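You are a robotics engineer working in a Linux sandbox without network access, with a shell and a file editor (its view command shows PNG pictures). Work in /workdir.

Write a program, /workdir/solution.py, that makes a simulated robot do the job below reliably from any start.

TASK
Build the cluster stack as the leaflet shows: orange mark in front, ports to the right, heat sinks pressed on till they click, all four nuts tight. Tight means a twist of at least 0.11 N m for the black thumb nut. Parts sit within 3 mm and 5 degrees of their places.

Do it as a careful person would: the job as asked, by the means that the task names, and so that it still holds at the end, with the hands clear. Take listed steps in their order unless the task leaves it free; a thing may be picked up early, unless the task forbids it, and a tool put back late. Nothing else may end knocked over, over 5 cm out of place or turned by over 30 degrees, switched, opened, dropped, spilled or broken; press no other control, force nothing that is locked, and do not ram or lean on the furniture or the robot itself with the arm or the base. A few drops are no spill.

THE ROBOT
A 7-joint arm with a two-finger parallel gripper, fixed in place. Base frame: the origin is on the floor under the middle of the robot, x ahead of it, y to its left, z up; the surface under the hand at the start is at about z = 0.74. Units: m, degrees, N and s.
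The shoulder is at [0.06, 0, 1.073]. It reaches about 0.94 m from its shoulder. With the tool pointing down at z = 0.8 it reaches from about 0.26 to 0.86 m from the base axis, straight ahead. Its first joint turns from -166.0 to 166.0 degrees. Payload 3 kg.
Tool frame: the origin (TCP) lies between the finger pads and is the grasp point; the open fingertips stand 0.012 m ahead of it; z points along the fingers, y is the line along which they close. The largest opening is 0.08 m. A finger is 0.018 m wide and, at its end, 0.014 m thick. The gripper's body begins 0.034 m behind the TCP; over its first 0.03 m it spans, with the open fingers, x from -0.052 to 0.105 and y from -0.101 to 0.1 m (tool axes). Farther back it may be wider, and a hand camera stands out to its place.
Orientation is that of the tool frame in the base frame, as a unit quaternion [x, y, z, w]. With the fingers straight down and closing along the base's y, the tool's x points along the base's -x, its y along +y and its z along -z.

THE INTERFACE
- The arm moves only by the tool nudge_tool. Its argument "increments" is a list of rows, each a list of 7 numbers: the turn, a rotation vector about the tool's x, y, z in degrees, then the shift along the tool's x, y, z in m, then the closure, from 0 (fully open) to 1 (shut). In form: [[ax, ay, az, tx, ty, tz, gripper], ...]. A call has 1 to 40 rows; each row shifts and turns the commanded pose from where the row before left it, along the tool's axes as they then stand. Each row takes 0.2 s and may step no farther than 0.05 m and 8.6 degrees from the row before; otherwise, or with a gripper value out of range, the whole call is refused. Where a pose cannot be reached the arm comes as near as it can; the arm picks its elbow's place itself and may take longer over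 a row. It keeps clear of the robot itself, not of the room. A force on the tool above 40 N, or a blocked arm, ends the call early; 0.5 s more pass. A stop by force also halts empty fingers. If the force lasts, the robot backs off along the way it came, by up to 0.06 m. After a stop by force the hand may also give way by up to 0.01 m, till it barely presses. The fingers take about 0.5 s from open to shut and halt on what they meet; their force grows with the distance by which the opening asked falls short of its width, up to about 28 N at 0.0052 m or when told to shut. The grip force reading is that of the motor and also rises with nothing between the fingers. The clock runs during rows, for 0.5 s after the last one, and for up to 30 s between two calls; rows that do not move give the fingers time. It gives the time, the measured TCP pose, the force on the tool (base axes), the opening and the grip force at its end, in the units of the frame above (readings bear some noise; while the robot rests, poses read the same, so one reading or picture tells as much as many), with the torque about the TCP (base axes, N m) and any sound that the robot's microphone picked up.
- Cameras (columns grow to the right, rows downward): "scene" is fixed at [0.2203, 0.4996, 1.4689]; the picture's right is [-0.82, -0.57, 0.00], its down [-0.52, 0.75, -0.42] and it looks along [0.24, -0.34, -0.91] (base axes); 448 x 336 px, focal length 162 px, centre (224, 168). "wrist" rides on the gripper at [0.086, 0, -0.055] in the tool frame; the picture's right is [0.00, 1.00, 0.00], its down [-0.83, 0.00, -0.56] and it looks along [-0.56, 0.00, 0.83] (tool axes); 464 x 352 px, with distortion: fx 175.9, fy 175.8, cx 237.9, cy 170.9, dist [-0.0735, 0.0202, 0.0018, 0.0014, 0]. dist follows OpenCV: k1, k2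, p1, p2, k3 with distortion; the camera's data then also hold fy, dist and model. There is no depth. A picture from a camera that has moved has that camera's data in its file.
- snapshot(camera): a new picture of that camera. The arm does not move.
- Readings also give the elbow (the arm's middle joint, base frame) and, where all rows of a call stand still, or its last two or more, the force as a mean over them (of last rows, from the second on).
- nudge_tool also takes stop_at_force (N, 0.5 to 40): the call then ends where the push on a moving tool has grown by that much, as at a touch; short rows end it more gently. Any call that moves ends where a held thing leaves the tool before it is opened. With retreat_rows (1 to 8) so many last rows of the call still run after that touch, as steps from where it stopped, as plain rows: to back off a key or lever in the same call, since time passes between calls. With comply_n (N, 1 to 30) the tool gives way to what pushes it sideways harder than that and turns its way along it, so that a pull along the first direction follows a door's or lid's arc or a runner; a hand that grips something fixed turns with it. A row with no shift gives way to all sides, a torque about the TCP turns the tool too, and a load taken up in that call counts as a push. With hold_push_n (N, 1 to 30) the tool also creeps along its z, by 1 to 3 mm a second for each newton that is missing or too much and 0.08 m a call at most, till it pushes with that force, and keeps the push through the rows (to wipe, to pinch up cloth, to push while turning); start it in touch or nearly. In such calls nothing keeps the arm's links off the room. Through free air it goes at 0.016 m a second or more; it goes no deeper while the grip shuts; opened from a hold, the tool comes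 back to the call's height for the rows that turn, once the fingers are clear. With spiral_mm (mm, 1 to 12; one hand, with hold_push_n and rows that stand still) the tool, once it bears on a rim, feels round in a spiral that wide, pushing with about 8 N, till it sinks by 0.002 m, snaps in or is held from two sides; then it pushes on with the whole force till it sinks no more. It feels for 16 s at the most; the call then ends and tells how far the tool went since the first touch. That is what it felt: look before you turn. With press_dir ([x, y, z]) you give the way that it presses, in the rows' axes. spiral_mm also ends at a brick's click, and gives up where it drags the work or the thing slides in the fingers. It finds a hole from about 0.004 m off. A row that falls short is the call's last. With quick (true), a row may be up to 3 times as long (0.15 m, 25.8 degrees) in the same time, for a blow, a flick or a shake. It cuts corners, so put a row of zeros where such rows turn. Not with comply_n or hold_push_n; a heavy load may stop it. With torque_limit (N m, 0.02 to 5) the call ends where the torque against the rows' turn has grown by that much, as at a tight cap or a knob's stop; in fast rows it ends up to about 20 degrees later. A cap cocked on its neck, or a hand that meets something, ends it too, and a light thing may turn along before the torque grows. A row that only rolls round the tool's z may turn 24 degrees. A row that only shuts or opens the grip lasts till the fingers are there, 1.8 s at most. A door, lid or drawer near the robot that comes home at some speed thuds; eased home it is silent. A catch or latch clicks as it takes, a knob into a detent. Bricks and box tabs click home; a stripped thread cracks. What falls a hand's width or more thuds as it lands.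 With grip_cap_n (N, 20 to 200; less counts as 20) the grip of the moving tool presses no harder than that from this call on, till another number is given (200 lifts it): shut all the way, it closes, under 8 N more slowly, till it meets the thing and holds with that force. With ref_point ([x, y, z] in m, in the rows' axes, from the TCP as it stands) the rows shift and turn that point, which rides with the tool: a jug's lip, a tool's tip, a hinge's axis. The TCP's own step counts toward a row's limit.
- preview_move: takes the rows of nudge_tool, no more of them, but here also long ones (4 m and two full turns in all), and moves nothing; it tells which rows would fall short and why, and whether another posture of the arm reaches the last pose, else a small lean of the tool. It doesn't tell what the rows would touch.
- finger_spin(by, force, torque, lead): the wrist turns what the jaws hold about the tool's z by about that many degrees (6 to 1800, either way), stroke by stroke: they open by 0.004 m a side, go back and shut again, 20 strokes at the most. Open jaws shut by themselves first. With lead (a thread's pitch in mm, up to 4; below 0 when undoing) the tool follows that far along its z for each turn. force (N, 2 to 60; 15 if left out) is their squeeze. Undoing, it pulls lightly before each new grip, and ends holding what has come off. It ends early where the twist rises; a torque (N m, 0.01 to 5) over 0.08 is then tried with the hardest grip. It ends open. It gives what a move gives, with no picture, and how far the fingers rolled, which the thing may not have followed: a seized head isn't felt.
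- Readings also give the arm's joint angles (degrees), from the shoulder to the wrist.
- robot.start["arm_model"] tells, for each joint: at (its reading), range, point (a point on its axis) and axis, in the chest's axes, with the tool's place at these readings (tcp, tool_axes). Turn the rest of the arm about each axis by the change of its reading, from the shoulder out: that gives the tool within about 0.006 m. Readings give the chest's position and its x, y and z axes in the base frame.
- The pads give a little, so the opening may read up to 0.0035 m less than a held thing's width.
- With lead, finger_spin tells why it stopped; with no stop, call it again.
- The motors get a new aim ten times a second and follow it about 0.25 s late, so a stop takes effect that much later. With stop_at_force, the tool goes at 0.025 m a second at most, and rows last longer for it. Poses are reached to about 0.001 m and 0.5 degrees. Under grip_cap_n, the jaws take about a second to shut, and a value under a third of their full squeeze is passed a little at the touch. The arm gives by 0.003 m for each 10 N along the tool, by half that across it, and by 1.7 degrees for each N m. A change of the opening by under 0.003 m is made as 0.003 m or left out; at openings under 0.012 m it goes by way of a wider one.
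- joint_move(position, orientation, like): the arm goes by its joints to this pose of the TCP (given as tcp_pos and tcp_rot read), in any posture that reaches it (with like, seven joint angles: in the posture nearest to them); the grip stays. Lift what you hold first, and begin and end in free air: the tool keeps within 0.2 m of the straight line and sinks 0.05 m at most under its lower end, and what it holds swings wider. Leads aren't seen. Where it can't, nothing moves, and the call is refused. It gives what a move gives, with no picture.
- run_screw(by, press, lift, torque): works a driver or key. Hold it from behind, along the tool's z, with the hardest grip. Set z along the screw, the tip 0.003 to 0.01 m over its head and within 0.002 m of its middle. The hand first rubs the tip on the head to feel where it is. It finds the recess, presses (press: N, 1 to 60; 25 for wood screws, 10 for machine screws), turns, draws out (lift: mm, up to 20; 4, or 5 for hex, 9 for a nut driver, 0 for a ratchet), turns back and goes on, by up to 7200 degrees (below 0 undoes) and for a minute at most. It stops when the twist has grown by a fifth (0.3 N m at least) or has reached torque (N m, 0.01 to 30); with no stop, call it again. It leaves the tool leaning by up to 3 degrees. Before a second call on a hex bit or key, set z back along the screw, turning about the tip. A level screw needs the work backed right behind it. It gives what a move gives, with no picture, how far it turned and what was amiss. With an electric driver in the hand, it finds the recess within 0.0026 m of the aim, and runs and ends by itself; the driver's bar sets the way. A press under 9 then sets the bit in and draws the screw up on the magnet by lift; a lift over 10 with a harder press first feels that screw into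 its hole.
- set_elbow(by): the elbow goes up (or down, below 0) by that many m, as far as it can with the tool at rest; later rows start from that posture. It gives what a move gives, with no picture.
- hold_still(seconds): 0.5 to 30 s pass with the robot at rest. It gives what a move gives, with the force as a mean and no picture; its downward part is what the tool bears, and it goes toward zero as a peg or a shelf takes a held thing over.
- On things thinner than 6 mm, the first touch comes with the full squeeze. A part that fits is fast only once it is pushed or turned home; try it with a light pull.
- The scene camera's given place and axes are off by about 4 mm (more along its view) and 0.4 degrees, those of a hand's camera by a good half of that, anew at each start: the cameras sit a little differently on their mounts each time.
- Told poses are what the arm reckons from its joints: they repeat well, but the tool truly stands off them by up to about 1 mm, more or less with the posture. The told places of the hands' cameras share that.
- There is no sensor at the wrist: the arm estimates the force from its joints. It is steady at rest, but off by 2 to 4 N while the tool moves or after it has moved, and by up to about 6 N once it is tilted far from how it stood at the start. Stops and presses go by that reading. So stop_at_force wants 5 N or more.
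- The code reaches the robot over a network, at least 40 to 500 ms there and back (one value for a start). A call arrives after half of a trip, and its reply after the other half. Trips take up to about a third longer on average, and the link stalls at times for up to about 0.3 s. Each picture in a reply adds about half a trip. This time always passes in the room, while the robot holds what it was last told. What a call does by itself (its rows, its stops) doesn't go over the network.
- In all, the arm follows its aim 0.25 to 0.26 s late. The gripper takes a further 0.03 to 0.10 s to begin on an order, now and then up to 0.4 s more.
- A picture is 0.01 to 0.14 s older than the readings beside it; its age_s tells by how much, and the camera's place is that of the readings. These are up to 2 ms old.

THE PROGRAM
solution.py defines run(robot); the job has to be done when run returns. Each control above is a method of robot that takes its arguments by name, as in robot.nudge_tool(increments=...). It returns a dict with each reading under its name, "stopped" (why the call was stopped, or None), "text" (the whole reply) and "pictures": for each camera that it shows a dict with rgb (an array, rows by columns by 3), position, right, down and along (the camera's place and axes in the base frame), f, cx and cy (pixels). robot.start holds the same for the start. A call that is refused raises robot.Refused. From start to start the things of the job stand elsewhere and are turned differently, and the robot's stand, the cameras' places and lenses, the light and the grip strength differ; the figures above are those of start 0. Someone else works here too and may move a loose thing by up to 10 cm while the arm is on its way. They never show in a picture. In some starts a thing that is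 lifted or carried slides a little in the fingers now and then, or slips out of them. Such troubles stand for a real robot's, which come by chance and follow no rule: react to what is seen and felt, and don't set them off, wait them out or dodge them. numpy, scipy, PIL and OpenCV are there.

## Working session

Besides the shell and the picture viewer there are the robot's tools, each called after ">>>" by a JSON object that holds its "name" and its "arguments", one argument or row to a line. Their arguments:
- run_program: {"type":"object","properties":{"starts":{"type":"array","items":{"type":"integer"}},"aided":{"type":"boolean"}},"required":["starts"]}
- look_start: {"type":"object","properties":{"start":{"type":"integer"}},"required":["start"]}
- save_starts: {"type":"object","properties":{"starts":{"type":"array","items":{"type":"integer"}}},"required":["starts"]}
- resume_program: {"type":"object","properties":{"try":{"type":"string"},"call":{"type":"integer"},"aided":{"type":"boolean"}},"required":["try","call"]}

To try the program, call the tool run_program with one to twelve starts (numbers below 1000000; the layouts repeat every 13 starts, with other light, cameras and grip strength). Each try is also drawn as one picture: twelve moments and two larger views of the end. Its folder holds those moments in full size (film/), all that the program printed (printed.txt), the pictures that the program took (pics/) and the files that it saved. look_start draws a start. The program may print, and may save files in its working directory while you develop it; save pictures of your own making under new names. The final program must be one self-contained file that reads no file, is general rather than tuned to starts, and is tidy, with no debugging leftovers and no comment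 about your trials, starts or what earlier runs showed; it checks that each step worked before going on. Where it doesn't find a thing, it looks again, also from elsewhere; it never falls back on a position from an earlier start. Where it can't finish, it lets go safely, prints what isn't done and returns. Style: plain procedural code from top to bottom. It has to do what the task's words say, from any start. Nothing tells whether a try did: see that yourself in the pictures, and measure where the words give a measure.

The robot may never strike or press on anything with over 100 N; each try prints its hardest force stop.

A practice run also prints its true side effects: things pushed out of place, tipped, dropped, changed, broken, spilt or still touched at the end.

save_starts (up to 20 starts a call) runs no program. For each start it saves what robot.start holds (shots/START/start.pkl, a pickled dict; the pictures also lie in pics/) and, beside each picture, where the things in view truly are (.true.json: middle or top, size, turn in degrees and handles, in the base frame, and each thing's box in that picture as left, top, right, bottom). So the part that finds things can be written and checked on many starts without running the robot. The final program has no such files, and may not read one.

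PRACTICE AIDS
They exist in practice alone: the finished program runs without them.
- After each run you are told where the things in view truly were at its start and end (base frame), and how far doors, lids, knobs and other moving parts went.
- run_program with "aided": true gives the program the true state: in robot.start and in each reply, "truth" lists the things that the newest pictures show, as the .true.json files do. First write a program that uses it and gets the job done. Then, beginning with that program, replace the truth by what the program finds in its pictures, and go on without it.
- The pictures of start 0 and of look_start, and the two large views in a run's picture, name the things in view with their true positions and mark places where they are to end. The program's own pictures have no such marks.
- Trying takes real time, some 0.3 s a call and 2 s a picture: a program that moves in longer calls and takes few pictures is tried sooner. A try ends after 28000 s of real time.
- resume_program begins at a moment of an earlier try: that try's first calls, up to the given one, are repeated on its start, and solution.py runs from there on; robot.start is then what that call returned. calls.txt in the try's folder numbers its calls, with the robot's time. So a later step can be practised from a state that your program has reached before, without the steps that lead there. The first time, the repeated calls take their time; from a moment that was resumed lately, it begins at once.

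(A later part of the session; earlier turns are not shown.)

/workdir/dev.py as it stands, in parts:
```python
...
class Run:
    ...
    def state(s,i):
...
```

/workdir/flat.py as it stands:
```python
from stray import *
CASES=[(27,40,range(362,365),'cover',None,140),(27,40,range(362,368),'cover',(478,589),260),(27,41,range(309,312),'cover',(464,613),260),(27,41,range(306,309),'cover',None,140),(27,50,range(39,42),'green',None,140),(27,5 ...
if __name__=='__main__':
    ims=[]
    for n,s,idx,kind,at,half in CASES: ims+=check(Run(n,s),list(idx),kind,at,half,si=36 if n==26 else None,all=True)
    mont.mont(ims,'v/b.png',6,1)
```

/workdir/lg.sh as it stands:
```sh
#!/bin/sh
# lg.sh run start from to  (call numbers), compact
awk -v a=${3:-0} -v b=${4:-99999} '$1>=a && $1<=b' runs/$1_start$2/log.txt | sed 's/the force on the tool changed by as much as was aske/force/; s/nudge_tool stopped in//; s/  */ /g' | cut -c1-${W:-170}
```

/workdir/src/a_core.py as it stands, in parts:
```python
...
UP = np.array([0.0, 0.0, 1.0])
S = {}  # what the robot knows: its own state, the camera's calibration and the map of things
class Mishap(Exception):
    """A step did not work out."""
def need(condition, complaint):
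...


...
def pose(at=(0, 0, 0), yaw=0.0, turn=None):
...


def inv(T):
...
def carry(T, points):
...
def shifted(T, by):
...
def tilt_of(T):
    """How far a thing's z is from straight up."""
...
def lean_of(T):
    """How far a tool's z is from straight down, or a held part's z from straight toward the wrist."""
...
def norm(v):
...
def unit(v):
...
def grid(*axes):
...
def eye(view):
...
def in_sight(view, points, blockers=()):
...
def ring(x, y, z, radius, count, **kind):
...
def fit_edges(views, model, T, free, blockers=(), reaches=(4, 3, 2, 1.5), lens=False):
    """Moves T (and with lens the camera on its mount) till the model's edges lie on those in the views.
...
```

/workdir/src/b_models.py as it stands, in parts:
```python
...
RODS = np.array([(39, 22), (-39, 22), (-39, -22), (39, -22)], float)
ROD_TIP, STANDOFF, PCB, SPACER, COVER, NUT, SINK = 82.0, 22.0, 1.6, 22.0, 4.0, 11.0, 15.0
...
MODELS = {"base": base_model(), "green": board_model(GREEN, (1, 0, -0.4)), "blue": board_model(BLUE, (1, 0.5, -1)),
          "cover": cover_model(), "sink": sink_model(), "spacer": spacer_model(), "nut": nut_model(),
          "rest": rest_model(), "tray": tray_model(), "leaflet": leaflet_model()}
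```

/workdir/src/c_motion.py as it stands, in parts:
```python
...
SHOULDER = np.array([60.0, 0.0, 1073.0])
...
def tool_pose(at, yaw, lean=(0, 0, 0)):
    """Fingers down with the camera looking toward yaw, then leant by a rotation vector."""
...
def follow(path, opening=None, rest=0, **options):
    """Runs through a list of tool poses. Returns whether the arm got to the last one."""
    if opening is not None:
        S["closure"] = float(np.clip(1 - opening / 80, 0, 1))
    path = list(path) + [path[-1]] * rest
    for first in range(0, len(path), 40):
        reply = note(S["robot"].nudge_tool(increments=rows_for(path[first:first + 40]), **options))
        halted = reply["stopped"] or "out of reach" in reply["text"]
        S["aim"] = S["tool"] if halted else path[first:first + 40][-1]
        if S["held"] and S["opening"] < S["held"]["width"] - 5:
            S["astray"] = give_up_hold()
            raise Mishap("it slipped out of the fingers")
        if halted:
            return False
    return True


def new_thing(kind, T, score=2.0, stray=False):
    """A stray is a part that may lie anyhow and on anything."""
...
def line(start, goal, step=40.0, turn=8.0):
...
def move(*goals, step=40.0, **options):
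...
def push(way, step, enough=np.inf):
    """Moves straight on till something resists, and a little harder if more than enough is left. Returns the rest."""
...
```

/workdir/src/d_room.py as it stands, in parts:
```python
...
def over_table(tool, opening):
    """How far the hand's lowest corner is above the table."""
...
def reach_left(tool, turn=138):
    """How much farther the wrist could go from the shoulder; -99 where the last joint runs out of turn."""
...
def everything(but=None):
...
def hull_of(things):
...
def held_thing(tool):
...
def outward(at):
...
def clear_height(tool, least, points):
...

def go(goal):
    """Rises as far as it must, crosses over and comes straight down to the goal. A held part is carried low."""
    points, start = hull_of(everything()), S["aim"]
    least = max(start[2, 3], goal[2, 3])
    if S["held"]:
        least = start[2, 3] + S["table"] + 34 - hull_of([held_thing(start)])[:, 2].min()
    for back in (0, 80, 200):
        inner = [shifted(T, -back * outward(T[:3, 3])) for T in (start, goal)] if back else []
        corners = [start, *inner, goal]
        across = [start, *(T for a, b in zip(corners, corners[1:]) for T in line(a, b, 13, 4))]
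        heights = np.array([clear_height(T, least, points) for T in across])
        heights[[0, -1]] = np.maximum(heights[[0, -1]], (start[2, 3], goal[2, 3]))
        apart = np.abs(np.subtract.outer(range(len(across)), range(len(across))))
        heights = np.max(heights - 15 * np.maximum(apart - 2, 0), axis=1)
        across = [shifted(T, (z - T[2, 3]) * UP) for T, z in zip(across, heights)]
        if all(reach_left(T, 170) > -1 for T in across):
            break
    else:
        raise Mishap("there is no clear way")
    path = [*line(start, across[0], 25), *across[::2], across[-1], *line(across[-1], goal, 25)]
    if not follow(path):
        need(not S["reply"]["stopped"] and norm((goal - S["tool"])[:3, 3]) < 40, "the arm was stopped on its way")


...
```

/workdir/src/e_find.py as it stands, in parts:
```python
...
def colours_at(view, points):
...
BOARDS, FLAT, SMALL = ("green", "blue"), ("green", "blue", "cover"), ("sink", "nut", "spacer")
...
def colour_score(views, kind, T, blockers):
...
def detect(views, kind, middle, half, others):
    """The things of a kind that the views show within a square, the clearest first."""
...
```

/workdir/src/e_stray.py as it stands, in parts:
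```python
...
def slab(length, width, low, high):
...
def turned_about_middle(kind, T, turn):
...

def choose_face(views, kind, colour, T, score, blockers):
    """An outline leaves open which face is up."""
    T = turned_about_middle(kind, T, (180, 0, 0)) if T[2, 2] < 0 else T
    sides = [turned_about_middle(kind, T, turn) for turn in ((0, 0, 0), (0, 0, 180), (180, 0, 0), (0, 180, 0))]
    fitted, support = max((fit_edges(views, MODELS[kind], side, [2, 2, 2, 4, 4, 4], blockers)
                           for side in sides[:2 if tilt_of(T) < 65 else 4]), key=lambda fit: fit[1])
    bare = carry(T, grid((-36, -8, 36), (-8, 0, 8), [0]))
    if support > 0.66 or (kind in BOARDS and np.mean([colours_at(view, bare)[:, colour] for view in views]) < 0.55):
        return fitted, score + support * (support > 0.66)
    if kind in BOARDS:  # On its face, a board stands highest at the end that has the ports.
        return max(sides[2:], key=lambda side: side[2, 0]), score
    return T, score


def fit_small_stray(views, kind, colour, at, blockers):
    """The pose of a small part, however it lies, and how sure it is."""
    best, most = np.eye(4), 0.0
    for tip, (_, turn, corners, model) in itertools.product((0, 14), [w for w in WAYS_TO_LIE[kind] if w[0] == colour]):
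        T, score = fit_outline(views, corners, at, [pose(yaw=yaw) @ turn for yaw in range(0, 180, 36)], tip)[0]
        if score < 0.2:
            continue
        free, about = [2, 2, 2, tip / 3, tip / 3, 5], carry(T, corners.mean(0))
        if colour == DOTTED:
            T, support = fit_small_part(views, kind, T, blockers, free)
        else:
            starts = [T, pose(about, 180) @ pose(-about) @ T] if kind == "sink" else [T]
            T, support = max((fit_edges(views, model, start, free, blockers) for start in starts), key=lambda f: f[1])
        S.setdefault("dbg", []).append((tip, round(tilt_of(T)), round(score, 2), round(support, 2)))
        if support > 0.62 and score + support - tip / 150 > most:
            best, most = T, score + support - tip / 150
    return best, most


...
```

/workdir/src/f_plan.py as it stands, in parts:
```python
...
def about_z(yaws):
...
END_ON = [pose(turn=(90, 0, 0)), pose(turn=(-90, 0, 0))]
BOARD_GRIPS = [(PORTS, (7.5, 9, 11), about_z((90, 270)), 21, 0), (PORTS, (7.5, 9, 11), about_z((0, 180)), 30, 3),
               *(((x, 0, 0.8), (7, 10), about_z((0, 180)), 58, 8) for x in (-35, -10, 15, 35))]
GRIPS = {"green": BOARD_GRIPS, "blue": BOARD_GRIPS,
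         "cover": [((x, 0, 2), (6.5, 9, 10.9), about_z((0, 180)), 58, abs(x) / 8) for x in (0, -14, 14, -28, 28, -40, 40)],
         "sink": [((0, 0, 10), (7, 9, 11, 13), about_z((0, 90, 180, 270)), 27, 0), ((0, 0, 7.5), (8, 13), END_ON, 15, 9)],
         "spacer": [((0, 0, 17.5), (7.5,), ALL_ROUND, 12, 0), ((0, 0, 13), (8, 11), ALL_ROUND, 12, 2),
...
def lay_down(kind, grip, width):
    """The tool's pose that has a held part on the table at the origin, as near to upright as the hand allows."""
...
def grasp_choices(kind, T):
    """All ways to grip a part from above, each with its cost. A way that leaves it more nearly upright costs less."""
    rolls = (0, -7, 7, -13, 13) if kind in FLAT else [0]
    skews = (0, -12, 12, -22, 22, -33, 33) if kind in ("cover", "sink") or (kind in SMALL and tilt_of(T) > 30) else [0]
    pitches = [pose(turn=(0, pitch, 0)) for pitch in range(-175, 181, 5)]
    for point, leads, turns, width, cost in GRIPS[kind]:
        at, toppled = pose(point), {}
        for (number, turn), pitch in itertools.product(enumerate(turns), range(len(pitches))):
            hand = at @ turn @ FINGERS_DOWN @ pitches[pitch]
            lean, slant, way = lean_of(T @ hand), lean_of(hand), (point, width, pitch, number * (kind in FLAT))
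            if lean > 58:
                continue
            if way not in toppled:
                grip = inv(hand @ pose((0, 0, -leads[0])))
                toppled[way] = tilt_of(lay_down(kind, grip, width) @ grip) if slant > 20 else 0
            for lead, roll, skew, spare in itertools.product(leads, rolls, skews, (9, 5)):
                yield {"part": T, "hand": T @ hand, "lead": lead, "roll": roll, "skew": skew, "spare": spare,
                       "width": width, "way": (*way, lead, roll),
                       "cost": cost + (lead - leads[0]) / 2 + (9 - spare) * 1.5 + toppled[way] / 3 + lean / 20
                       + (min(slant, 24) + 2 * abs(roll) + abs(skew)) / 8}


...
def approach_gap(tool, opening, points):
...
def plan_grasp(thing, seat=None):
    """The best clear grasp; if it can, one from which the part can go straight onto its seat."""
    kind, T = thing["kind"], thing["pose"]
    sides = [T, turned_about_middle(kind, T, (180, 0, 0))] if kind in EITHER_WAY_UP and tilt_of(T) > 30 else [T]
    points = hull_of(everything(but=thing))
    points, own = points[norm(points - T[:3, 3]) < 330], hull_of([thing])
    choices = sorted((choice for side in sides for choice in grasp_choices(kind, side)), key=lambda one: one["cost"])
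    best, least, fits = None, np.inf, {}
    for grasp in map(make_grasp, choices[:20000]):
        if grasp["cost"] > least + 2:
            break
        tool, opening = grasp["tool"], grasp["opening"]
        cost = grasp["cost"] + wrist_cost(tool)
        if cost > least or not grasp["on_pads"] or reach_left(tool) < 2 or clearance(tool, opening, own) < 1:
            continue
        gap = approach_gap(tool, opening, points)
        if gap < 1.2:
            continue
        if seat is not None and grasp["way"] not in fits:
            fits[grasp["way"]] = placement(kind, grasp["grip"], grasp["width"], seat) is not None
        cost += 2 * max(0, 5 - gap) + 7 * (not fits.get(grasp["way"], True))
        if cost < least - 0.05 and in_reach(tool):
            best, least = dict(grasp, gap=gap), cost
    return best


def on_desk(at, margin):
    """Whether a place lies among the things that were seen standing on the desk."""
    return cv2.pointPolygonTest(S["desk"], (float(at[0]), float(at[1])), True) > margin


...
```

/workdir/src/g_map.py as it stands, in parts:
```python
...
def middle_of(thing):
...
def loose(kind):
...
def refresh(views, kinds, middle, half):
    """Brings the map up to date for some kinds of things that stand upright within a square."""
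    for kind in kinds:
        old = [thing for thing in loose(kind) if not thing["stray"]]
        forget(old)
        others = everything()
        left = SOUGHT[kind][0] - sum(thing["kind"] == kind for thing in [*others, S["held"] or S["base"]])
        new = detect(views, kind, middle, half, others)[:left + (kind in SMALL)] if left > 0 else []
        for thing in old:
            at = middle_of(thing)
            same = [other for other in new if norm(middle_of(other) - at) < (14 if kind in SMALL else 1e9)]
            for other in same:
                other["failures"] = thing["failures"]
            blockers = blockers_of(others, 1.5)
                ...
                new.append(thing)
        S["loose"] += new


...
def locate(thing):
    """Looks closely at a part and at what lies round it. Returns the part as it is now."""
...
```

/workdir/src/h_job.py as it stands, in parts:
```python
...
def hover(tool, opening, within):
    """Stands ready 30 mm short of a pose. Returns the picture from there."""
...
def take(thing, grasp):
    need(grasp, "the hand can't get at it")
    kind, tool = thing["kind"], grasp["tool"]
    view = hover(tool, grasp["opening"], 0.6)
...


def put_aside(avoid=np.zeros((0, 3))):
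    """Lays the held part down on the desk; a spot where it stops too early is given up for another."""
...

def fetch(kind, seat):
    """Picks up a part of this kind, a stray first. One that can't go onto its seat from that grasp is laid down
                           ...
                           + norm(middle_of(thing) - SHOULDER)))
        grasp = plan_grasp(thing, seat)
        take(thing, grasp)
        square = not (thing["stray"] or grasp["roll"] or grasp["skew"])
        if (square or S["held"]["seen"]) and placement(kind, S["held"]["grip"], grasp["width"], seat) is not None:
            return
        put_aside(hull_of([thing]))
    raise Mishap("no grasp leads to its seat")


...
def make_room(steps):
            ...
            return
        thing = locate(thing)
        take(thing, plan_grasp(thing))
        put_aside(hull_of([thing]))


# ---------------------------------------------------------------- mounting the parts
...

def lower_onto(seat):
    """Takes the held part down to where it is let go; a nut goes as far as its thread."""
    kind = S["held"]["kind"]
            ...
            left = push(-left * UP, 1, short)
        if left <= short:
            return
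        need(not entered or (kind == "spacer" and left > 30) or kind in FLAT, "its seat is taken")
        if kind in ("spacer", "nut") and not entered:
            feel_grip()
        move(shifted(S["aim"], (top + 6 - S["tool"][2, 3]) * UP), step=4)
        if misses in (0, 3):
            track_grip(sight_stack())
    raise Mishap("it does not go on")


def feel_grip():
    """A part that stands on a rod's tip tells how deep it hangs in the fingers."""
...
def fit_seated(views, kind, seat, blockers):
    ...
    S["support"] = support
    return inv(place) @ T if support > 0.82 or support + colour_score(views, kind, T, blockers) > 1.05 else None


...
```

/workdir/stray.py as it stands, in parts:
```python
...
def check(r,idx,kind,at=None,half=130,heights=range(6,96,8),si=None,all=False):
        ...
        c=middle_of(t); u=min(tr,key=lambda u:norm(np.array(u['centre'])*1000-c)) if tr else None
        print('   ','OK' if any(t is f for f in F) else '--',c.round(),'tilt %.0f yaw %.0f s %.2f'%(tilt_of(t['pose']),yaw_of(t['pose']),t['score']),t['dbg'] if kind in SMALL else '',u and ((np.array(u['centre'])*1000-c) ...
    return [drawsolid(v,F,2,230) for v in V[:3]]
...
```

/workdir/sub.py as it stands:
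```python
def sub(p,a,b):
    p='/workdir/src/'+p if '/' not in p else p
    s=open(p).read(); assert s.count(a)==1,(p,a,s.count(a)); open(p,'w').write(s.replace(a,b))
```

```bash
cd /workdir; python3 - <<'E'
import re
p='src/e_stray.py'; s=open(p).read()
a=s.index('def choose_face'); b=s.index('def fit_small_stray')
s=s[:a]+'''def pattern_score(views, kind, colour, T, blockers):
    """How well the chips and ports stand out from a board's colour, in the views that face its top."""
    stencil = MODELS[kind]["stencil"][MODELS[kind]["stencil"][:, 2] > 1]
    points, bare = carry(T, stencil[:, :3]), stencil[:, 4] > 0
    scores = [0.0]
    for view in views:
        seen = in_sight(view, points + 0.3 * T[:3, 2], [*blockers, (T, MODELS[kind]["boxes"])])
        if unit(eye(view)[:3, 3] - T[:3, 3]) @ T[:3, 2] > 0.3 and min(seen[bare].mean(), seen[~bare].mean()) > 0.4:
            shown = colours_at(view, points)[:, colour]
            scores.append(shown[seen & bare].mean() - shown[seen & ~bare].mean())
    return max(scores)


def choose_face(views, kind, colour, T, score, blockers):
    """An outline leaves open which face is up."""
    T = turned_about_middle(kind, T, (180, 0, 0)) if T[2, 2] < 0 else T
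    if kind in BOARDS:
        sides = [turned_about_middle(kind, T, turn) for turn in ((0, 0, 0), (0, 0, 180), (180, 0, 0), (0, 180, 0))]
        patterns = [pattern_score(views, kind, colour, side, blockers) for side in sides]
        S["dbg"].append(np.round([tilt_of(T), score, *patterns], 2))
        if max(patterns) < 0.35:  # On its face, a board stands highest at the end that has the ports.
            return max(sides[2:], key=lambda side: side[2, 0]), score
        T, score = sides[np.argmax(patterns)], score + max(patterns) / 3
    fitted, support = fit_edges(views, MODELS[kind], T, [2, 2, 2, 4, 4, 4], blockers)
    S["dbg"].append(round(support, 2))
    return (fitted, score + support) if support > 0.62 else (T, score)


'''+s[b:]
open(p,'w').write(s)
E
sed -i "s/t\['dbg'\] if kind in SMALL else ''/t['dbg'][0]/" stray.py; python3 flat.py | sed 's/array//g; s/np.float64//g; s/  */ /g' | grep -A3 green | cut -c1-330
```

```text
027_start50 39 green 3.0s
 OK [445. 542. 796.] tilt 103 yaw 54 s 0.58 [([77.31, 0.46, 0.04, 0.06, 0.36, 0.13]), (0.52), ([41.93, 0.34, 0.49, 0. , 0. , 0. ]), (0.36), ([39.24, 0.34, 0.23, 0.3 , 0. , 0. ]), ([51.27, 0.33, 0.17, 0.57, 0. , 0. ]), (0.35), ([40.22, 0.3 , 0.25, 0.22, 0. , 0. ]), ([64.36, 0.28, 0.3 , 0.38, 0.4 , 0.29]), (0.5)] (([ 18., -18., -1
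 -- [528. 543. 770.] tilt 24 yaw -131 s 0.31 [([75.34, 0.26, 0.26, 0. , 0. , 0. ]), ([30.9 , 0.26, 0.07, 0. , 0. , 0. ]), ([33.83, 0.25, 0. , 0. , 0. , 0. ]), ([34.28, 0.22, 0. , 0. , 0. , 0. ]), ([37.17, 0.19, 0. , 0. , 0. , 0. ]), ([23.65, 0.18, 0.12, 0.38, 0. , 0. ]), (0.2)] (([-65., -19., 16.]), 68, -36.0)
 OK [461. 527. 787.] tilt 72 yaw -34 s 0.70 [([72.19, 0.44, 0.37, 0.78, 0.2 , 0.16]), (0.59), ([69.17, 0.4 , 0.13, 0.09, 0.53, 0.16]), (0.43), ([44.84, 0.36, 0. , 0.56, 0. , 0. ]), (0.33), ([38.19, 0.32, 0.26, 0.47, 0. , 0. ]), (0.35), ([39.74, 0.31, 0.01, 0.46, 0. , 0. ]), (0.38), ([86.82, 0.3 , 0.19, 0. , 0. , 0. ])] (([ 2., -
027_start50 39 green 1.9s
 OK [462. 525. 787.] tilt 69 yaw -36 s 1.61 [([70.09, 0.64, 0.44, 0.88, 0. , 0. ]), (0.67), ([70.62, 0.62, 0.88, 0.42, 0. , 0. ]), (0.67), ([71.21, 0.61, 0.44, 0.87, 0. , 0. ]), (0.65), ([72.04, 0.55, 0.84, 0.43, 0. , 0. ]), (0.59), ([89.37, 0.47, 0. , 0. , 0. , 0. ]), ([62.24, 0.37, 0.41, 0. , 0. , 0. ]), (0.42)] (([ 1., -1., -
025_start27 37 green 3.4s
 OK [555. 531. 770.] tilt 10 yaw -100 s 1.07 [([10.5 , 0.88, 0.22, 0.58, 0. , 0. ]), (0.41), ([10.48, 0.88, 0.22, 0.58, 0. , 0. ]), (0.41), ([10.5 , 0.88, 0.22, 0.58, 0. , 0. ]), (0.4), ([10.35, 0.88, 0.22, 0.58, 0. , 0. ]), (0.41), ([10.66, 0.88, 0.22, 0.58, 0. , 0. ]), (0.41), ([10.48, 0.88, 0.22, 0.58, 0. , 0. ]), (0.41)] (([
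 OK [555. 531. 770.] tilt 10 yaw -100 s 1.07 [([10.4 , 0.88, 0.22, 0.58, 0. , 0. ]), (0.41), ([10.38, 0.88, 0.22, 0.58, 0. , 0. ]), (0.41), ([10.64, 0.88, 0.22, 0.58, 0. , 0. ]), (0.4), ([10.74, 0.87, 0.21, 0.58, 0. , 0. ]), (0.42), ([11.26, 0.83, 0.17, 0.58, 0. , 0. ]), (0.4), ([5.07, 0.66, 0.15, 0.41, 0. , 0. ]), (0.38)] (([ -
 OK [549. 532. 781.] tilt 16 yaw -101 s 0.83 [([38.8 , 0.61, 0.6 , 0.45, 0. , 0. ]), (0.36), ([15.68, 0.59, 0.33, 0.73, 0. , 0. ]), (0.31), ([88.15, 0.42, 0. , 0.25, 0. , 0. ]), ([35.18, 0.42, 0.01, 0.39, 0. , 0. ]), (0.26), ([25.11, 0.37, 0.39, 0.66, 0. , 0. ]), (0.24), ([26.67, 0.33, 0.21, 0.51, 0. , 0. ]), (0.25)] (([ 3., 0.,
--
026_start27 37 green 1.4s
 OK [444. 542. 795.] tilt 54 yaw 131 s 1.67 [([53.95, 0.64, 0.91, 0.29, 0. , 0. ]), (0.72), ([53.68, 0.63, 0.91, 0.26, 0. , 0. ]), (0.72), ([53.83, 0.63, 0.92, 0.28, 0. , 0. ]), (0.72), ([53.44, 0.63, 0.91, 0.25, 0. , 0. ]), (0.72), ([53.35, 0.62, 0.91, 0.24, 0. , 0. ]), (0.72), ([50.87, 0.34, 0.34, 0.18, 0. , 0. ])] (([-0., -1.
```

```bash
cd /workdir; python3 - <<'E'
from sub import sub
sub('e_stray.py','''    points, bare = carry(T, stencil[:, :3]), stencil[:, 4] > 0
    scores = [0.0]
    for view in views:
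        seen = in_sight(view, points + 0.3 * T[:3, 2], [*blockers, (T, MODELS[kind]["boxes"])])
''','''    points, bare, scores = carry(T, stencil[:, :3] * (1, 1, 0) + PCB * UP), stencil[:, 4] > 0, [0.0]
    for view in views:
        seen = in_sight(view, points, blockers)
''')
sub('e_stray.py','max(patterns) < 0.35','max(patterns) < 0.45')
E
python3 flat.py | sed 's/array//g; s/np.float64//g; s/  */ /g' | grep -A3 green | cut -c1-150
```

```text
027_start50 39 green 2.4s
 -- [445. 542. 796.] tilt 103 yaw 54 s 0.46 [([77.31, 0.46, 0.08, 0.04, 0.05, 0.19]), ([41.93, 0.34, 0.29, 0.05, 0. , 0. ]), ([39.24, 0.34, 0.14, 0.25
 -- [468. 540. 785.] tilt 105 yaw -100 s 0.26 [([75.34, 0.26, 0.19, 0.15, 0. , 0. ]), ([30.9 , 0.26, 0.07, 0. , 0. , 0. ]), ([33.83, 0.25, 0. , 0. , 0
 -- [449. 535. 782.] tilt 108 yaw 146 s 0.44 [([72.19, 0.44, 0.06, 0.42, 0.09, 0.02]), ([69.17, 0.4 , 0. , 0.07, 0. , 0.07]), ([44.84, 0.36, 0.09, 0.2
027_start50 39 green 2.7s
 OK [450. 533. 782.] tilt 110 yaw 144 s 0.64 [([70.09, 0.64, 0.18, 0.42, 0. , 0. ]), ([70.62, 0.62, 0.4 , 0.12, 0. , 0. ]), ([71.21, 0.61, 0.12, 0.4 ,
 -- [450. 534. 782.] tilt 109 yaw 145 s 0.49 [([71.08, 0.49, 0.06, 0.39, 0.01, 0.03]), ([71.58, 0.49, 0.41, 0.07, 0. , 0.04]), ([84.34, 0.44, 0.05, 0.
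025_start27 37 green 2.4s
 OK [553. 533. 755.] tilt 170 yaw 80 s 0.88 [([10.5 , 0.88, 0.03, 0.01, 0. , 0. ]), ([10.48, 0.88, 0.03, 0.01, 0. , 0. ]), ([10.5 , 0.88, 0.03, 0.01, 
 OK [553. 533. 755.] tilt 170 yaw 80 s 0.88 [([10.4 , 0.88, 0.03, 0.01, 0. , 0. ]), ([10.38, 0.88, 0.03, 0.02, 0. , 0. ]), ([10.64, 0.88, 0.03, 0.01, 
 OK [552. 532. 777.] tilt 141 yaw 79 s 0.61 [([38.8 , 0.61, 0.19, 0.38, 0. , 0. ]), ([15.68, 0.59, 0.36, 0.27, 0. , 0. ]), ([88.15, 0.42, 0. , 0. , 0.
--
026_start27 37 green 3.4s
 OK [444. 542. 795.] tilt 54 yaw 131 s 1.57 [([53.95, 0.64, 0.59, 0. , 0. , 0. ]), (0.72), ([53.68, 0.63, 0.59, 0. , 0. , 0. ]), (0.72), ([53.83, 0.63
 OK [444. 542. 795.] tilt 54 yaw 131 s 1.57 [([53.8 , 0.64, 0.61, 0. , 0. , 0. ]), (0.72), ([53.86, 0.64, 0.6 , 0. , 0. , 0. ]), (0.73), ([53.78, 0.63
 OK [429. 545. 819.] tilt 25 yaw 141 s 0.58 [([24.9 , 0.35, 0.69, 0.24, 0. , 0. ]), (0.29), ([43.21, 0.3 , 0.3 , 0.1 , 0. , 0. ]), ([62.3 , 0.25, 0.1 
```

```bash
cd /workdir; python3 - <<'E'
from sub import sub
sub('e_stray.py','max(patterns) < 0.45','max(patterns) < 0.22')
sub('e_stray.py','score + max(patterns) / 3','score + max(patterns) / 5')
# off-desk things
sub('g_map.py','''        new = detect(views, kind, middle, half, others)[:left + (kind in SMALL)] if left > 0 else []
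''','''        new = detect(views, kind, middle, half, others) if left > 0 else []
        new = [thing for thing in new if on_desk(middle_of(thing), -150)][:left + (kind in SMALL)]
''')
sub('f_plan.py','''    """Whether a place lies among the things that were seen standing on the desk."""
    return cv2.pointPolygonTest(S["desk"], (float(at[0]), float(at[1])), True) > margin
''','''    """Whether a place lies within reach, and among the things that were seen standing on the desk."""
    among = S["desk"] is None or cv2.pointPolygonTest(S["desk"], (float(at[0]), float(at[1])), True) > margin
    return among and norm(at[:2] - SHOULDER[:2]) < 950
''')
# go
sub('d_room.py','''    for back in (0, 80, 200):
        inner = [shifted(T, -back * outward(T[:3, 3])) for T in (start, goal)] if back else []
        corners = [start, *inner, goal]
        across = [start, *(T for a, b in zip(corners, corners[1:]) for T in line(a, b, 13, 4))]
        heights = np.array([clear_height(T, least, points) for T in across])
        heights[[0, -1]] = np.maximum(heights[[0, -1]], (start[2, 3], goal[2, 3]))
        apart = np.abs(np.subtract.outer(range(len(across)), range(len(across))))
        heights = np.max(heights - 15 * np.maximum(apart - 2, 0), axis=1)
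        across = [shifted(T, (z - T[2, 3]) * UP) for T, z in zip(across, heights)]
        if all(reach_left(T, 170) > -1 for T in across):
            break
    else:
        raise Mishap("there is no clear way")
''','''    across, reach = None, -60
    for back in (0, 80, 200):
        inner = [shifted(T, -back * outward(T[:3, 3])) for T in (start, goal)] if back else []
        way = crossing([start, *inner, goal], least, points)
        if (left := min(reach_left(T, 180) for T in way)) > reach + 1:
            across, reach = way, left
        if reach > -1:
            break
    need(across, "there is no clear way")
''')
sub('d_room.py','''def go(goal):''','''def crossing(corners, least, points):
    """Poses along the corners, each raised till it is clear, with ramps before and behind."""
    across = [corners[0], *(T for a, b in zip(corners, corners[1:]) for T in line(a, b, 13, 4))]
    heights = np.array([clear_height(T, least, points) for T in across])
    heights[[0, -1]] = np.maximum(heights[[0, -1]], (corners[0][2, 3], corners[-1][2, 3]))
    apart = np.abs(np.subtract.outer(range(len(across)), range(len(across))))
    heights = np.max(heights - 15 * np.maximum(apart - 2, 0), axis=1)
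    return [shifted(T, (z - T[2, 3]) * UP) for T, z in zip(across, heights)]


def go(goal):''')
# grips
sub('f_plan.py','''               *(((x, 0, 0.8), (7, 10), about_z((0, 180)), 58, 8) for x in (-35, -10, 15, 35))]
GRIPS = {"green": BOARD_GRIPS, "blue": BOARD_GRIPS,
         "cover": [((x, 0, 2), (6.5, 9, 10.9), about_z((0, 180)), 58, abs(x) / 8) for x in (0, -14, 14, -28, 28, -40, 40)],
''','''               *(((x, 0, 0.8), (7, 10), about_z((0, 180)), 58, 8) for x in (-35, -10, 15, 35)),
               *(((x, y, 0.8), (4, 8), END_ON, PCB, 12) for x, y in (*RODS, (-42, 0)))]
COVER_GRIPS = [*(((x, 0, 2), (6.5, 9, 10.9), about_z((0, 180)), 58, abs(x) / 8) for x in range(-42, 43, 14)),
               *(((x, y, 2), (4, 8), END_ON, COVER, 9) for x, y in grid((-39, -20, 0, 20, 39), (-22, 0, 22)))]
GRIPS = {"green": BOARD_GRIPS, "blue": BOARD_GRIPS, "cover": COVER_GRIPS,
''')
sub('f_plan.py','''    skews = (0, -12, 12, -22, 22, -33, 33) if kind in ("cover", "sink") or (kind in SMALL and tilt_of(T) > 30) else [0]
''','''    skews = (0, -12, 12, -22, 22, -33, 33) if kind == "sink" or (kind in SMALL and tilt_of(T) > 30) else [0]
''')
sub('f_plan.py','choices[:20000]','choices[:30000]')
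sub('c_motion.py','S["opening"] < S["held"]["width"] - 5','S["opening"] < max(S["held"]["width"] - 5, 0.2)')
# drag
sub('h_job.py','''def fetch(kind, seat):''','''def drag(thing):
    """A part that the fingers can't get round is drawn into the open with their shut tips on top of it."""
    way, tool = plan_drag(thing)
    need(tool is not None, "the hand can't get at it")
    hover(tool, 0, 1)
    for depth in (38, 15, 15, 15):
        push(-min(depth, over_table(S["tool"], 0) - 1) * UP, 1.5)
        move(shifted(S["aim"], way / 4 - 3 * UP), step=2)
    move(shifted(S["aim"], 25 * UP), step=5)
    thing.update(pose=shifted(thing["pose"], way), stray=True)


def fetch(kind, seat):''')
sub('h_job.py','''        grasp = plan_grasp(thing, seat)
        take(thing, grasp)
''','''        grasp = plan_grasp(thing, seat)
        if grasp is None:
            drag(thing)
            continue
        take(thing, grasp)
''')
sub('h_job.py','''    need(grasp, "the hand can't get at it")
    kind, tool''','''    kind, tool''')
sub('h_job.py','''        thing = locate(thing)
        take(thing, plan_grasp(thing))
''','''        thing = locate(thing)
        grasp = plan_grasp(thing)
        need(grasp, "the hand can't get at it")
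        take(thing, grasp)
''')
sub('f_plan.py','''def on_desk(at, margin):''','''def plan_drag(thing):
    """The way that leads a part into the open, and the tool's pose with the shut fingertips on it, or None."""
    shape, points, middle = hull_of([thing]), hull_of(everything(but=thing)), middle_of(thing)
    others, points = cKDTree(points), points[norm(points - middle) < 330]
    way = max(ring(0, 0, 0, 44, 24)[:, :3], key=lambda way: 20 * on_desk(middle + way, -20) + sum(
        min(others.query(shape + share * way + UP)[0].min(), 25) / share for share in (0.1, 0.25, 0.5, 1)))
    steep = thing["kind"] in FLAT and abs(thing["pose"][2, 2]) < 0.7
    aims = [shape[shape[:, 2] > shape[:, 2].max() - 5].mean(0) if steep else middle]
    aims += [aims[0] + 0.4 * way] * (thing["kind"] in FLAT and not steep)
    for lean, aim in itertools.product((0, 15, 30), aims):
        spot = np.array([*aim[:2], shape[norm(shape[:, :2] - aim[:2]) < 10, 2].max()])
        tools = [tool_pose(spot, yaw, lean * unit(np.cross(UP, side))) @ pose((0, 0, -12))
                 for yaw in range(0, 360, 15) for side in (way, -outward(spot))]
        for tool in sorted((T for T in tools if reach_left(T) > 8), key=wrist_cost):
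            if min(approach_gap(shifted(tool, share * way), 0, points) for share in (0, 0.5, 1)) > 1.5 and in_reach(tool):
                return way, tool
    return way, None


def on_desk(at, margin):''')
# seat taken
sub('h_job.py','''    """Takes the held part down to where it is let go; a nut goes as far as its thread."""''','''    """Takes the held part down to where it is let go; a nut goes as far as its thread. Returns False, with the
    part lifted again, where a spacer comes to stand on another."""''')
sub('h_job.py','''        if left <= short:
            return
        need(not entered or (kind == "spacer" and left > 30) or kind in FLAT, "its seat is taken")
        if kind in ("spacer", "nut") and not entered:
            feel_grip()
        move(shifted(S["aim"], (top + 6 - S["tool"][2, 3]) * UP), step=4)
''','''        if left <= short:
            return True
        height = held_thing(S["tool"])["pose"][2, 3] - (S["base"]["pose"] @ seat)[2, 3]
        if kind in ("spacer", "nut") and not entered:
            feel_grip()
        move(shifted(S["aim"], (top + 6 - S["tool"][2, 3]) * UP), step=4)
        if kind == "spacer" and abs(height - SPACER) < 3.5:
            return False
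''')
sub('h_job.py','''        lower_onto(seat)
        if kind == "nut":''','''        if not lower_onto(seat):
            put_aside()
            S["stack"] = S["stack"] + [(kind, seat)]
            return
        if kind == "nut":''')
sub('h_job.py','''    return inv(place) @ T if support > 0.82 or support + colour_score(views, kind, T, blockers) > 1.05 else None
''','''    sure = support > (0.74 if kind == "spacer" else 0.85) or support + colour_score(views, kind, T, blockers) > 1.05
    return inv(place) @ T if sure else None
''')
E
cat > /tmp/t.py <<'E'
import sys; sys.path.insert(0,'/workdir')
from flat import *
def in_reach(t): return True
import dev; dev.in_reach=in_reach
for n,s,idx,kind,at,half in [CASES[i] for i in (1,2,5,6,7,8)]:
    r=Run(n,s); check(r,list(idx),kind,at,half,si=36 if n==26 else None); th=max(S['tried'],key=lambda t:t['score']); t0=time.time()
    g=plan_grasp(th)
    if g: print('  GRASP w',g['width'],'lean',lean_of(g['tool']),'slant',lean_of(g['grip']),'roll',g['roll'],'gap',g['gap'],'cost',g['cost'],'after',tilt_of(lay_down(kind,g['grip'],g['width'])@g['grip']),time.time()-t0)
    else: print('  no grasp',time.time()-t0)
    t0=time.time(); w,T=plan_drag(th); print('  DRAG',w,None if T is None else (T[:3,3],lean_of(T)),time.time()-t0)
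E
python3 /tmp/t.py | grep -v -- '  --' | cut -c1-150
```

```text
027_start40 362 cover 1.8s
    OK [466. 554. 766.] tilt 59 yaw 131 s 1.67 [np.float64(0.9), np.float64(0.9), np.float64(0.91), np.float64(0.9), np.float64(0.91), np.float64(0.51
  no grasp 13.332435369491577
  DRAG [44.  0.  0.] None 0.37026143074035645
027_start41 309 cover 1.3s
    OK [469. 639. 751.] tilt 18 yaw 135 s 1.65 [np.float64(1.0), np.float64(1.0), np.float64(1.0), np.float64(1.0), np.float64(1.0), np.float64(1.0)] 
  no grasp 2.955953359603882
  DRAG [-31.11 -31.11   0.  ] (array([468.55, 638.75, 767.59]), np.float64(0.0)) 0.10273027420043945
027_start50 39 green 3.2s
    OK [462. 525. 787.] tilt 69 yaw -36 s 1.40 [array([70.09,  0.64,  0.18,  0.42,  0.  ,  0.  ]), np.float64(0.67), array([70.62,  0.62,  0.4 ,  0.12
    OK [461. 526. 787.] tilt 71 yaw -35 s 0.57 [array([71.08,  0.49,  0.06,  0.39,  0.01,  0.03]), np.float64(0.55), array([71.58,  0.49,  0.41,  0.07
  GRASP w 30 lean 28.73223035237936 slant 39.99999999999994 roll 0 gap 1.3262052619364795 cost 7.574829804864362 after 0.0 0.42801499366760254
  DRAG [ 38.11 -22.     0.  ] (array([443.63, 538.07, 839.19]), np.float64(0.0)) 0.1490635871887207
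025_start27 37 green 2.6s
    OK [553. 533. 755.] tilt 170 yaw 80 s 0.88 [array([10.5 ,  0.88,  0.03,  0.01,  0.  ,  0.  ]), array([10.48,  0.88,  0.03,  0.01,  0.  ,  0.  ]), 
    OK [553. 533. 755.] tilt 170 yaw 80 s 0.88 [array([10.4 ,  0.88,  0.03,  0.01,  0.  ,  0.  ]), array([10.38,  0.88,  0.03,  0.02,  0.  ,  0.  ]), 
    OK [543. 533. 789.] tilt 39 yaw -101 s 0.68 [array([38.8 ,  0.61,  0.19,  0.38,  0.  ,  0.  ]), np.float64(0.33), array([15.68,  0.59,  0.36,  0.2
  GRASP w 58 lean 35.012103533347556 slant 154.09928214522105 roll -7 gap 1.520253277029835 cost 48.05366011301663 after 107.0992821452211 1.015589952
  DRAG [38.11 22.    0.  ] (array([552.78, 533.16, 777.22]), np.float64(0.0)) 0.12751197814941406
025_start29 304 cover 1.2s
    OK [724.  21. 812.] tilt 19 yaw 48 s 1.73 [np.float64(0.95), np.float64(0.95), np.float64(0.95), np.float64(0.95), np.float64(0.95), np.float64(0.
  GRASP w 58 lean 18.65996986786891 slant 1.478779324770585e-06 roll 0 gap 10.816640864428035 cost 6.182998493393446 after 1.4787793334710982e-06 0.59
  DRAG [-38.11  22.     0.  ] (array([724.  ,  21.34, 829.22]), np.float64(0.0)) 0.12772464752197266
026_start27 37 green 3.8s
    OK [444. 542. 795.] tilt 54 yaw 131 s 1.49 [array([53.8 ,  0.64,  0.61,  0.  ,  0.  ,  0.  ]), np.float64(0.72), array([53.86,  0.64,  0.6 ,  0.  
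    OK [444. 542. 795.] tilt 54 yaw 131 s 1.49 [array([53.95,  0.64,  0.59,  0.  ,  0.  ,  0.  ]), np.float64(0.72), array([53.68,  0.63,  0.59,  0.  
  GRASP w 58 lean 33.72740788309429 slant 20.0 roll 0 gap 1.2348157042140429 cost 13.686370394154714 after 3.0000000000000444 0.7647995948791504
  DRAG [-38.11 -22.     0.  ] (array([465.38, 517.24, 840.23]), np.float64(0.0)) 0.23177647590637207
```

```bash
cd /workdir; python3 - <<'E'
from sub import sub
p='src/f_plan.py'; s=open(p).read()
a=s.index('def plan_drag'); b=s.index('def on_desk')
s=s[:a]+'''def openness(thing, way, others):
    """How much room a part gains if it is shifted that way."""
    shape = hull_of([thing]) + UP
    gaps = [min(others.query(shape + share * way)[0].min(), 25) / share for share in (0.1, 0.25, 0.5, 1)]
    return sum(gaps) + 20 * on_desk(middle_of(thing) + way, -20)


def drag_choices(thing, others):
    """Ways to shift a part, each with a spot for the fingertips and how low they may go. They press on its top;
    a plate that leans on something is rather pushed along from its end."""
    shape, (x, y, z), low = hull_of([thing]), thing["pose"][:3, 2], S["table"] + 1
    best = max(ring(0, 0, 0, 44, 24)[:, :3], key=lambda way: openness(thing, way, others))
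    aims = [middle_of(thing), middle_of(thing) + 0.4 * best] if thing["kind"] in FLAT else [middle_of(thing)]
    if thing["kind"] in FLAT and abs(z) < 0.75:
        face, foot = unit(np.array([x, y, 0]) * z), shape[shape[:, 2] < shape[:, 2].min() + 15]
        ways = sorted(np.cross(UP, [face, -face]), key=lambda way: -openness(thing, 80 * way, others))
        for way, out in itertools.product(ways, (0, 5, 10)):
            spot = foot.mean(0) + out * face + way * (((shape - foot.mean(0)) @ way).min() - 19)
            yield 100 * way, spot, spot[2]
        aims = [shape[shape[:, 2] > shape[:, 2].max() - 5].mean(0)]
    for aim in aims:
        yield best, np.array([*aim[:2], shape[np.argsort(norm(shape[:, :2] - aim[:2]))[:24], 2].max()]), low


def plan_drag(thing):
    """A way that leads a part into the open, the tool's pose to begin with, and how low the fingertips may go."""
    points = hull_of(everything(but=thing))
    choices = list(drag_choices(thing, cKDTree(points)))
    points = points[norm(points - middle_of(thing)) < 330]
    for lean, (way, spot, low) in itertools.product((0, 15, 30), choices):
        tools = [tool_pose(spot, yaw, lean * unit(np.cross(UP, side))) @ pose((0, 0, -12))
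                 for yaw in range(0, 360, 10) for side in (way, -outward(spot))]
        for tool in sorted((T for T in tools if reach_left(T) > 8), key=wrist_cost):
            if all(approach_gap(shifted(tool, t * way), 0, points) > 1.5 for t in np.linspace(0, 1, 5)) and in_reach(tool):
                return way, tool, low
    raise Mishap("the hand can't get at it")


'''+s[b:]
open(p,'w').write(s)
sub('h_job.py','''    """A part that the fingers can't get round is drawn into the open with their shut tips on top of it."""
    way, tool = plan_drag(thing)
    need(tool is not None, "the hand can't get at it")
    hover(tool, 0, 1)
    for depth in (38, 15, 15, 15):
        push(-min(depth, over_table(S["tool"], 0) - 1) * UP, 1.5)
        move(shifted(S["aim"], way / 4 - 3 * UP), step=2)
    move(shifted(S["aim"], 25 * UP), step=5)
''','''    """A part that the fingers can't get round is shifted into the open with their shut tips."""
    way, tool, low = plan_drag(thing)
    hover(tool, 0, 1)
    for depth in (38, 15, 15, 15):
        depth = min(depth, over_table(S["tool"], 0) + S["table"] - low)
        touched = depth > 1 and push(depth * tool[:3, 2], 1.5) > 0
        move(shifted(S["aim"], way / 4 - 3 * touched * UP), step=2, stop_at_force=15)
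    move(shifted(S["aim"], 25 * UP), step=5)
''')
E
sed -i 's/w,T=plan_drag(th); print/w,T,low=plan_drag(th); print/' /tmp/t.py; cat >> /tmp/t.py <<'E'
r=Run(27,41); r.state(40); S['loose']=[t for t in S['loose'] if t['kind'] in('leaflet',)]
for yaw in (0,45,90,200):
    T=pose((520,330,753),yaw)@pose(turn=(180,0,0))@pose(turn=(0,7,0)); th=new_thing('green',T,stray=True); th['pose'][2,3]+=740-hull_of([th])[:,2].min(); g=plan_grasp(th)
    print('  GRASP w',g['width'],'lean',lean_of(g['tool']),'slant',lean_of(g['grip']),'roll',g['roll'],'gap',g['gap'],'cost',g['cost'],'after',tilt_of(lay_down('green',g['grip'],g['width'])@g['grip']))
E
python3 /tmp/t.py | grep -e DRAG -e GRASP -e Error| cut -c1-150
```

```text
Traceback (most recent call last):
  File "/tmp/t.py", line 10, in <module>
    t0=time.time(); w,T,low=plan_drag(th); print('  DRAG',w,None if T is None else (T[:3,3],lean_of(T)),time.time()-t0)
                            ~~~~~~~~~^^^^
  File "<string>", line 1291, in plan_drag
dev.Mishap: the hand can't get at it
```

```bash
cd /workdir; cat > /tmp/u.py <<'E'
import sys; sys.path.insert(0,'/workdir')
from flat import *
n,s,idx,kind,at,half=CASES[1]
r=Run(n,s); check(r,list(idx),kind,at,half); th=max(S['tried'],key=lambda t:t['score'])
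B=S['base']['pose']; print(carry(inv(B),carry(th['pose'],slab(92,58,0,0))))
points=hull_of(everything()); print(carry(inv(B),hull_of(loose('rest'))).min(0))
for way,spot,low in drag_choices(th,cKDTree(points)):
    best=max(((min(approach_gap(shifted(T,t*way),0,points) for t in np.linspace(0,1,5)),yaw,lean) for yaw in range(0,360,10) for lean in (0,) for T in [tool_pose(spot,yaw)@pose((0,0,-12))]))
    print(way@B[:3,:3],carry(inv(B),spot),best)
E
python3 /tmp/u.py | cut -c1-150
```

```text
027_start40 362 cover 1.7s
    OK [466. 554. 766.] tilt 59 yaw 131 s 1.67 [np.float64(0.9), np.float64(0.9), np.float64(0.91), np.float64(0.9), np.float64(0.91), np.float64(0.51
[[-59.5  -57.2   -0.03]
 [-59.5  -57.2   -0.03]
 [-59.4  -26.92  49.44]
 [-59.4  -26.92  49.44]
 [ 32.5  -57.34  -0.13]
 [ 32.5  -57.34  -0.13]
 [ 32.6  -27.06  49.34]
 [ 32.6  -27.06  49.34]]
[-213.96 -146.24    0.06]
[-100.      0.08    0.  ] [ 51.58 -55.25   6.71] (np.float64(-14.221907972026756), 220, 0)
[-100.      0.08    0.  ] [ 51.57 -60.25   6.71] (np.float64(-14.315149059092604), 220, 0)
[-100.      0.08    0.  ] [ 51.57 -65.25   6.71] (np.float64(-10.90513066823371), 240, 0)
[100.    -0.08   0.  ] [-78.5  -55.15   6.71] (np.float64(-11.854479798215792), 220, 0)
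[100.    -0.08   0.  ] [-78.5  -60.15   6.71] (np.float64(-11.761238711149986), 220, 0)
[100.    -0.08   0.  ] [-78.51 -65.15   6.71] (np.float64(-10.373437862670357), 200, 0)
[-28.93 -33.15   0.  ] [-13.41 -29.94  51.48] (np.float64(1.2824417941562842), 240, 0)
```

```bash
cd /workdir; python3 - <<'E'
from sub import sub
sub('f_plan.py','''    for lean, (way, spot, low) in itertools.product((0, 15, 30), choices):
        tools = [tool_pose(spot, yaw, lean * unit(np.cross(UP, side))) @ pose((0, 0, -12))
                 for yaw in range(0, 360, 10) for side in (way, -outward(spot))]
''','''    for (way, spot, low), lean in itertools.product(choices, (0, 15, 30)):
        tools = [tool_pose(spot, yaw, axis) @ pose((0, 0, -12))
                 for yaw in range(0, 360, 15) for axis in ring(0, 0, 0, lean, 8 if lean else 1)[:, :3]]
''')
E
python3 /tmp/t.py | grep -e DRAG -e GRASP -e Error| cut -c1-150
```

```text
Traceback (most recent call last):
  File "/tmp/t.py", line 10, in <module>
    t0=time.time(); w,T,low=plan_drag(th); print('  DRAG',w,None if T is None else (T[:3,3],lean_of(T)),time.time()-t0)
                            ~~~~~~~~~^^^^
  File "<string>", line 1291, in plan_drag
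dev.Mishap: the hand can't get at it
```

```bash
cd /workdir; cat >> /tmp/u.py <<'E'
print(carry(inv(B),hull_of(loose('rest'))).max(0),[ (t['kind'],carry(inv(B),t['pose'][:3,3]).round()) for t in S['loose']])
for way,spot,low in drag_choices(th,cKDTree(points)):
  for lean in (15,30,40):
    best=max(((min(approach_gap(shifted(T,t*way),0,points) for t in np.linspace(0,1,5)),yaw,reach_left(T),k) for yaw in range(0,360,15) for k,ax in enumerate(ring(0,0,0,lean,8)[:,:3]) for T in [tool_pose(spot,yaw,ax)@pose((0,0,-12))]))
    print(lean,np.round(best,1),end=' ')
  print()
E
python3 /tmp/u.py | tail -8| cut -c1-250
```

```text
[151.47 -59.11  16.06] [('leaflet', array([  46., -173.,    0.])), ('tray', array([478.,  35.,   0.])), ('rest', array([ -31., -103.,    0.])), ('nut', array([-94., 171.,   0.])), ('nut', array([-235.,  114.,    0.])), ('nut', array([-156.,  172.,   
15 [ -4.7 210.   25.3   3. ] 30 [  0.5  45.  -34.4   3. ] 40 [ -2.4  45.  -74.4   3. ] 
15 [ -1.4 225.   20.6   3. ] 30 [ -2.7 240.  -26.3   4. ] 40 [ -4.3  30.  -16.5   2. ] 
15 [ -3.9 225.   40.1   2. ] 30 [ -5.3 240.  -30.9   4. ] 40 [ -5.9  30.  -21.4   2. ] 
15 [ -3.7 210.   51.6   3. ] 30 [ 0.7 45.  -9.5  3. ] 40 [ -0.6  45.  -50.3   3. ] 
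15 [ -0.8 210.   46.7   3. ] 30 [ 0.4 30.  21.   2. ] 40 [-2.6 15.  -9.3  2. ] 
15 [ -0.8 225.   41.8   3. ] 30 [-3.1 60.   7.8  4. ] 40 [ -4.9  30.  -14.3   2. ] 
15 [  1.3 240.  -99.    3. ] 30 [  1.3 315.  -99.    3. ] 40 [  1.   60.  -30.7   3. ] 
```

```bash
cd /workdir; python3 - <<'E'
from sub import sub
sub('f_plan.py','''        face, foot = unit(np.array([x, y, 0]) * z), shape[shape[:, 2] < shape[:, 2].min() + 15]
        ways = sorted(np.cross(UP, [face, -face]), key=lambda way: -openness(thing, 80 * way, others))
        for way, out in itertools.product(ways, (0, 5, 10)):
            spot = foot.mean(0) + out * face + way * (((shape - foot.mean(0)) @ way).min() - 19)
''','''        face = unit(np.array([x, y, 0]) * z)
        ways = sorted(np.cross(UP, [face, -face]), key=lambda way: -openness(thing, 80 * way, others))
        for way, rise, out in itertools.product(ways, (7, 21), (0, 6)):
            level = shape[np.abs(shape[:, 2] - shape[:, 2].min() - rise) < 6].mean(0)
            spot = level + out * face + way * (((shape - level) @ way).min() - 19)
''')
sub('f_plan.py',"0, points) > 1.5 for t in np.linspace(0, 1, 5)) and","0, points) > 1 for t in np.linspace(0, 1, 5)) and")
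E
python3 /tmp/t.py | grep -e DRAG -e GRASP -e Error| cut -c1-150
```

```text
  DRAG [ 65.7  -75.39   0.  ] (array([428.16, 607.65, 772.28]), np.float64(15.0)) 1.1829912662506104
  DRAG [-31.11 -31.11   0.  ] (array([468.55, 638.75, 766.43]), np.float64(0.0)) 0.08866095542907715
  GRASP w 30 lean 28.73223035237936 slant 39.99999999999994 roll 0 gap 1.3262052619364795 cost 7.574829804864362 after 0.0 0.3747842311859131
  DRAG [ 38.11 -22.     0.  ] (array([443.63, 538.07, 839.18]), np.float64(0.0)) 2.6072452068328857
  GRASP w 58 lean 35.012103533347556 slant 154.09928214522105 roll -7 gap 1.520253277029835 cost 48.05366011301663 after 107.0992821452211 0.907585859
  DRAG [38.11 22.    0.  ] (array([552.78, 533.16, 776.68]), np.float64(0.0)) 0.11352300643920898
  GRASP w 58 lean 18.65996986786891 slant 1.478779324770585e-06 roll 0 gap 10.816640864428035 cost 6.182998493393446 after 1.4787793334710982e-06 0.53
  DRAG [-38.11  22.     0.  ] (array([724.  ,  21.34, 828.09]), np.float64(0.0)) 0.11291861534118652
  GRASP w 58 lean 33.72740788309429 slant 20.0 roll 0 gap 1.2348157042140429 cost 13.686370394154714 after 3.0000000000000444 0.6901462078094482
  DRAG [-75.43 -65.65   0.  ] (array([471.64, 583.17, 784.43]), np.float64(0.0)) 0.7930901050567627
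  GRASP w 58 lean 58.0 slant 115.0 roll 0 gap 15 cost 34.15673338460789 after 58.99999999999999
  GRASP w 58 lean 47.99999999999997 slant 125.00000000000003 roll 0 gap 15 cost 34.400000000000006 after 63.00000000000003
  GRASP w 58 lean 58.0 slant 115.0 roll 0 gap 3.3494418198500853 cost 34.15673338460789 after 58.99999999999999
  GRASP w 58 lean 57.999999999999986 slant 115.00000000000001 roll 0 gap 15 cost 34.15673338460789 after 58.99999999999998
```

```bash
cd /workdir; W=150 sh lg.sh 027 51 | awk '/fit_stack/{y=$0; sub(/.* y/,"",y); split(y,a," "); if (a[1]>1.2||a[1]<-1.2) print}' | head; grep -h -B1 -A3 'MISHAP' runs/027_start{45,51}/log.txt | grep -c . ; for s in 40 41 45 51; do grep -h 'fit_seated' runs/027_start$s/log.txt | awk '{print $6,$NF,($7=="None"?"N":"")}' | awk '$3=="N"{printf "%s:%s ",$1,$2}'; echo; done; grep -h '!.*nudge_tool' runs/027_start*/log.txt | grep -v 'force on the tool changed' | sed 's/  */ /g' | cut -d' ' -f4-14 | cut -c1-70 | sed 's/F \[.*//' | sort | uniq -c
```

```text
 901 1471 fit_stack -> v351 n1 [ 1.2 -0.8 -0. ] y-1.5 t0.0 0.92
 931 1522 fit_stack -> v361 n1 [ 1.5 -1. -0. ] y-2.1 t0.0 0.90
 969 1577 fit_stack -> v375 n1 [ 1.8 -1.1 -0. ] y-2.1 t0.0 0.90
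 976 1590 fit_stack -> v378 n3 [ 1.9 -1. 0. ] y-2.3 t0.0 0.93
233
sink:0.31 spacer:0.59 blue:0.44 spacer:0.46 spacer:0.57 spacer:0.58 spacer:0.47 cover:0.47 
sink:0.25 spacer:0.39 spacer:0.44 spacer:0.34 cover:0.57 
green:0.64 green:0.65 sink:0.34 sink:0.32 cover:0.44 nut:0.47 
sink:0.22 spacer:0.41 spacer:0.30 spacer:0.39 blue:0.41 spacer:0.80 
     23 ! nudge_tool None REACH 
      8 ! nudge_tool None snap 
      7 ! nudge_tool None thud 
      1 ! nudge_tool None thud, thud 
      1 ! nudge_tool stopped in row 4: the held thing left the
      1 ! nudge_tool stopped in row 8: the held thing left the
```

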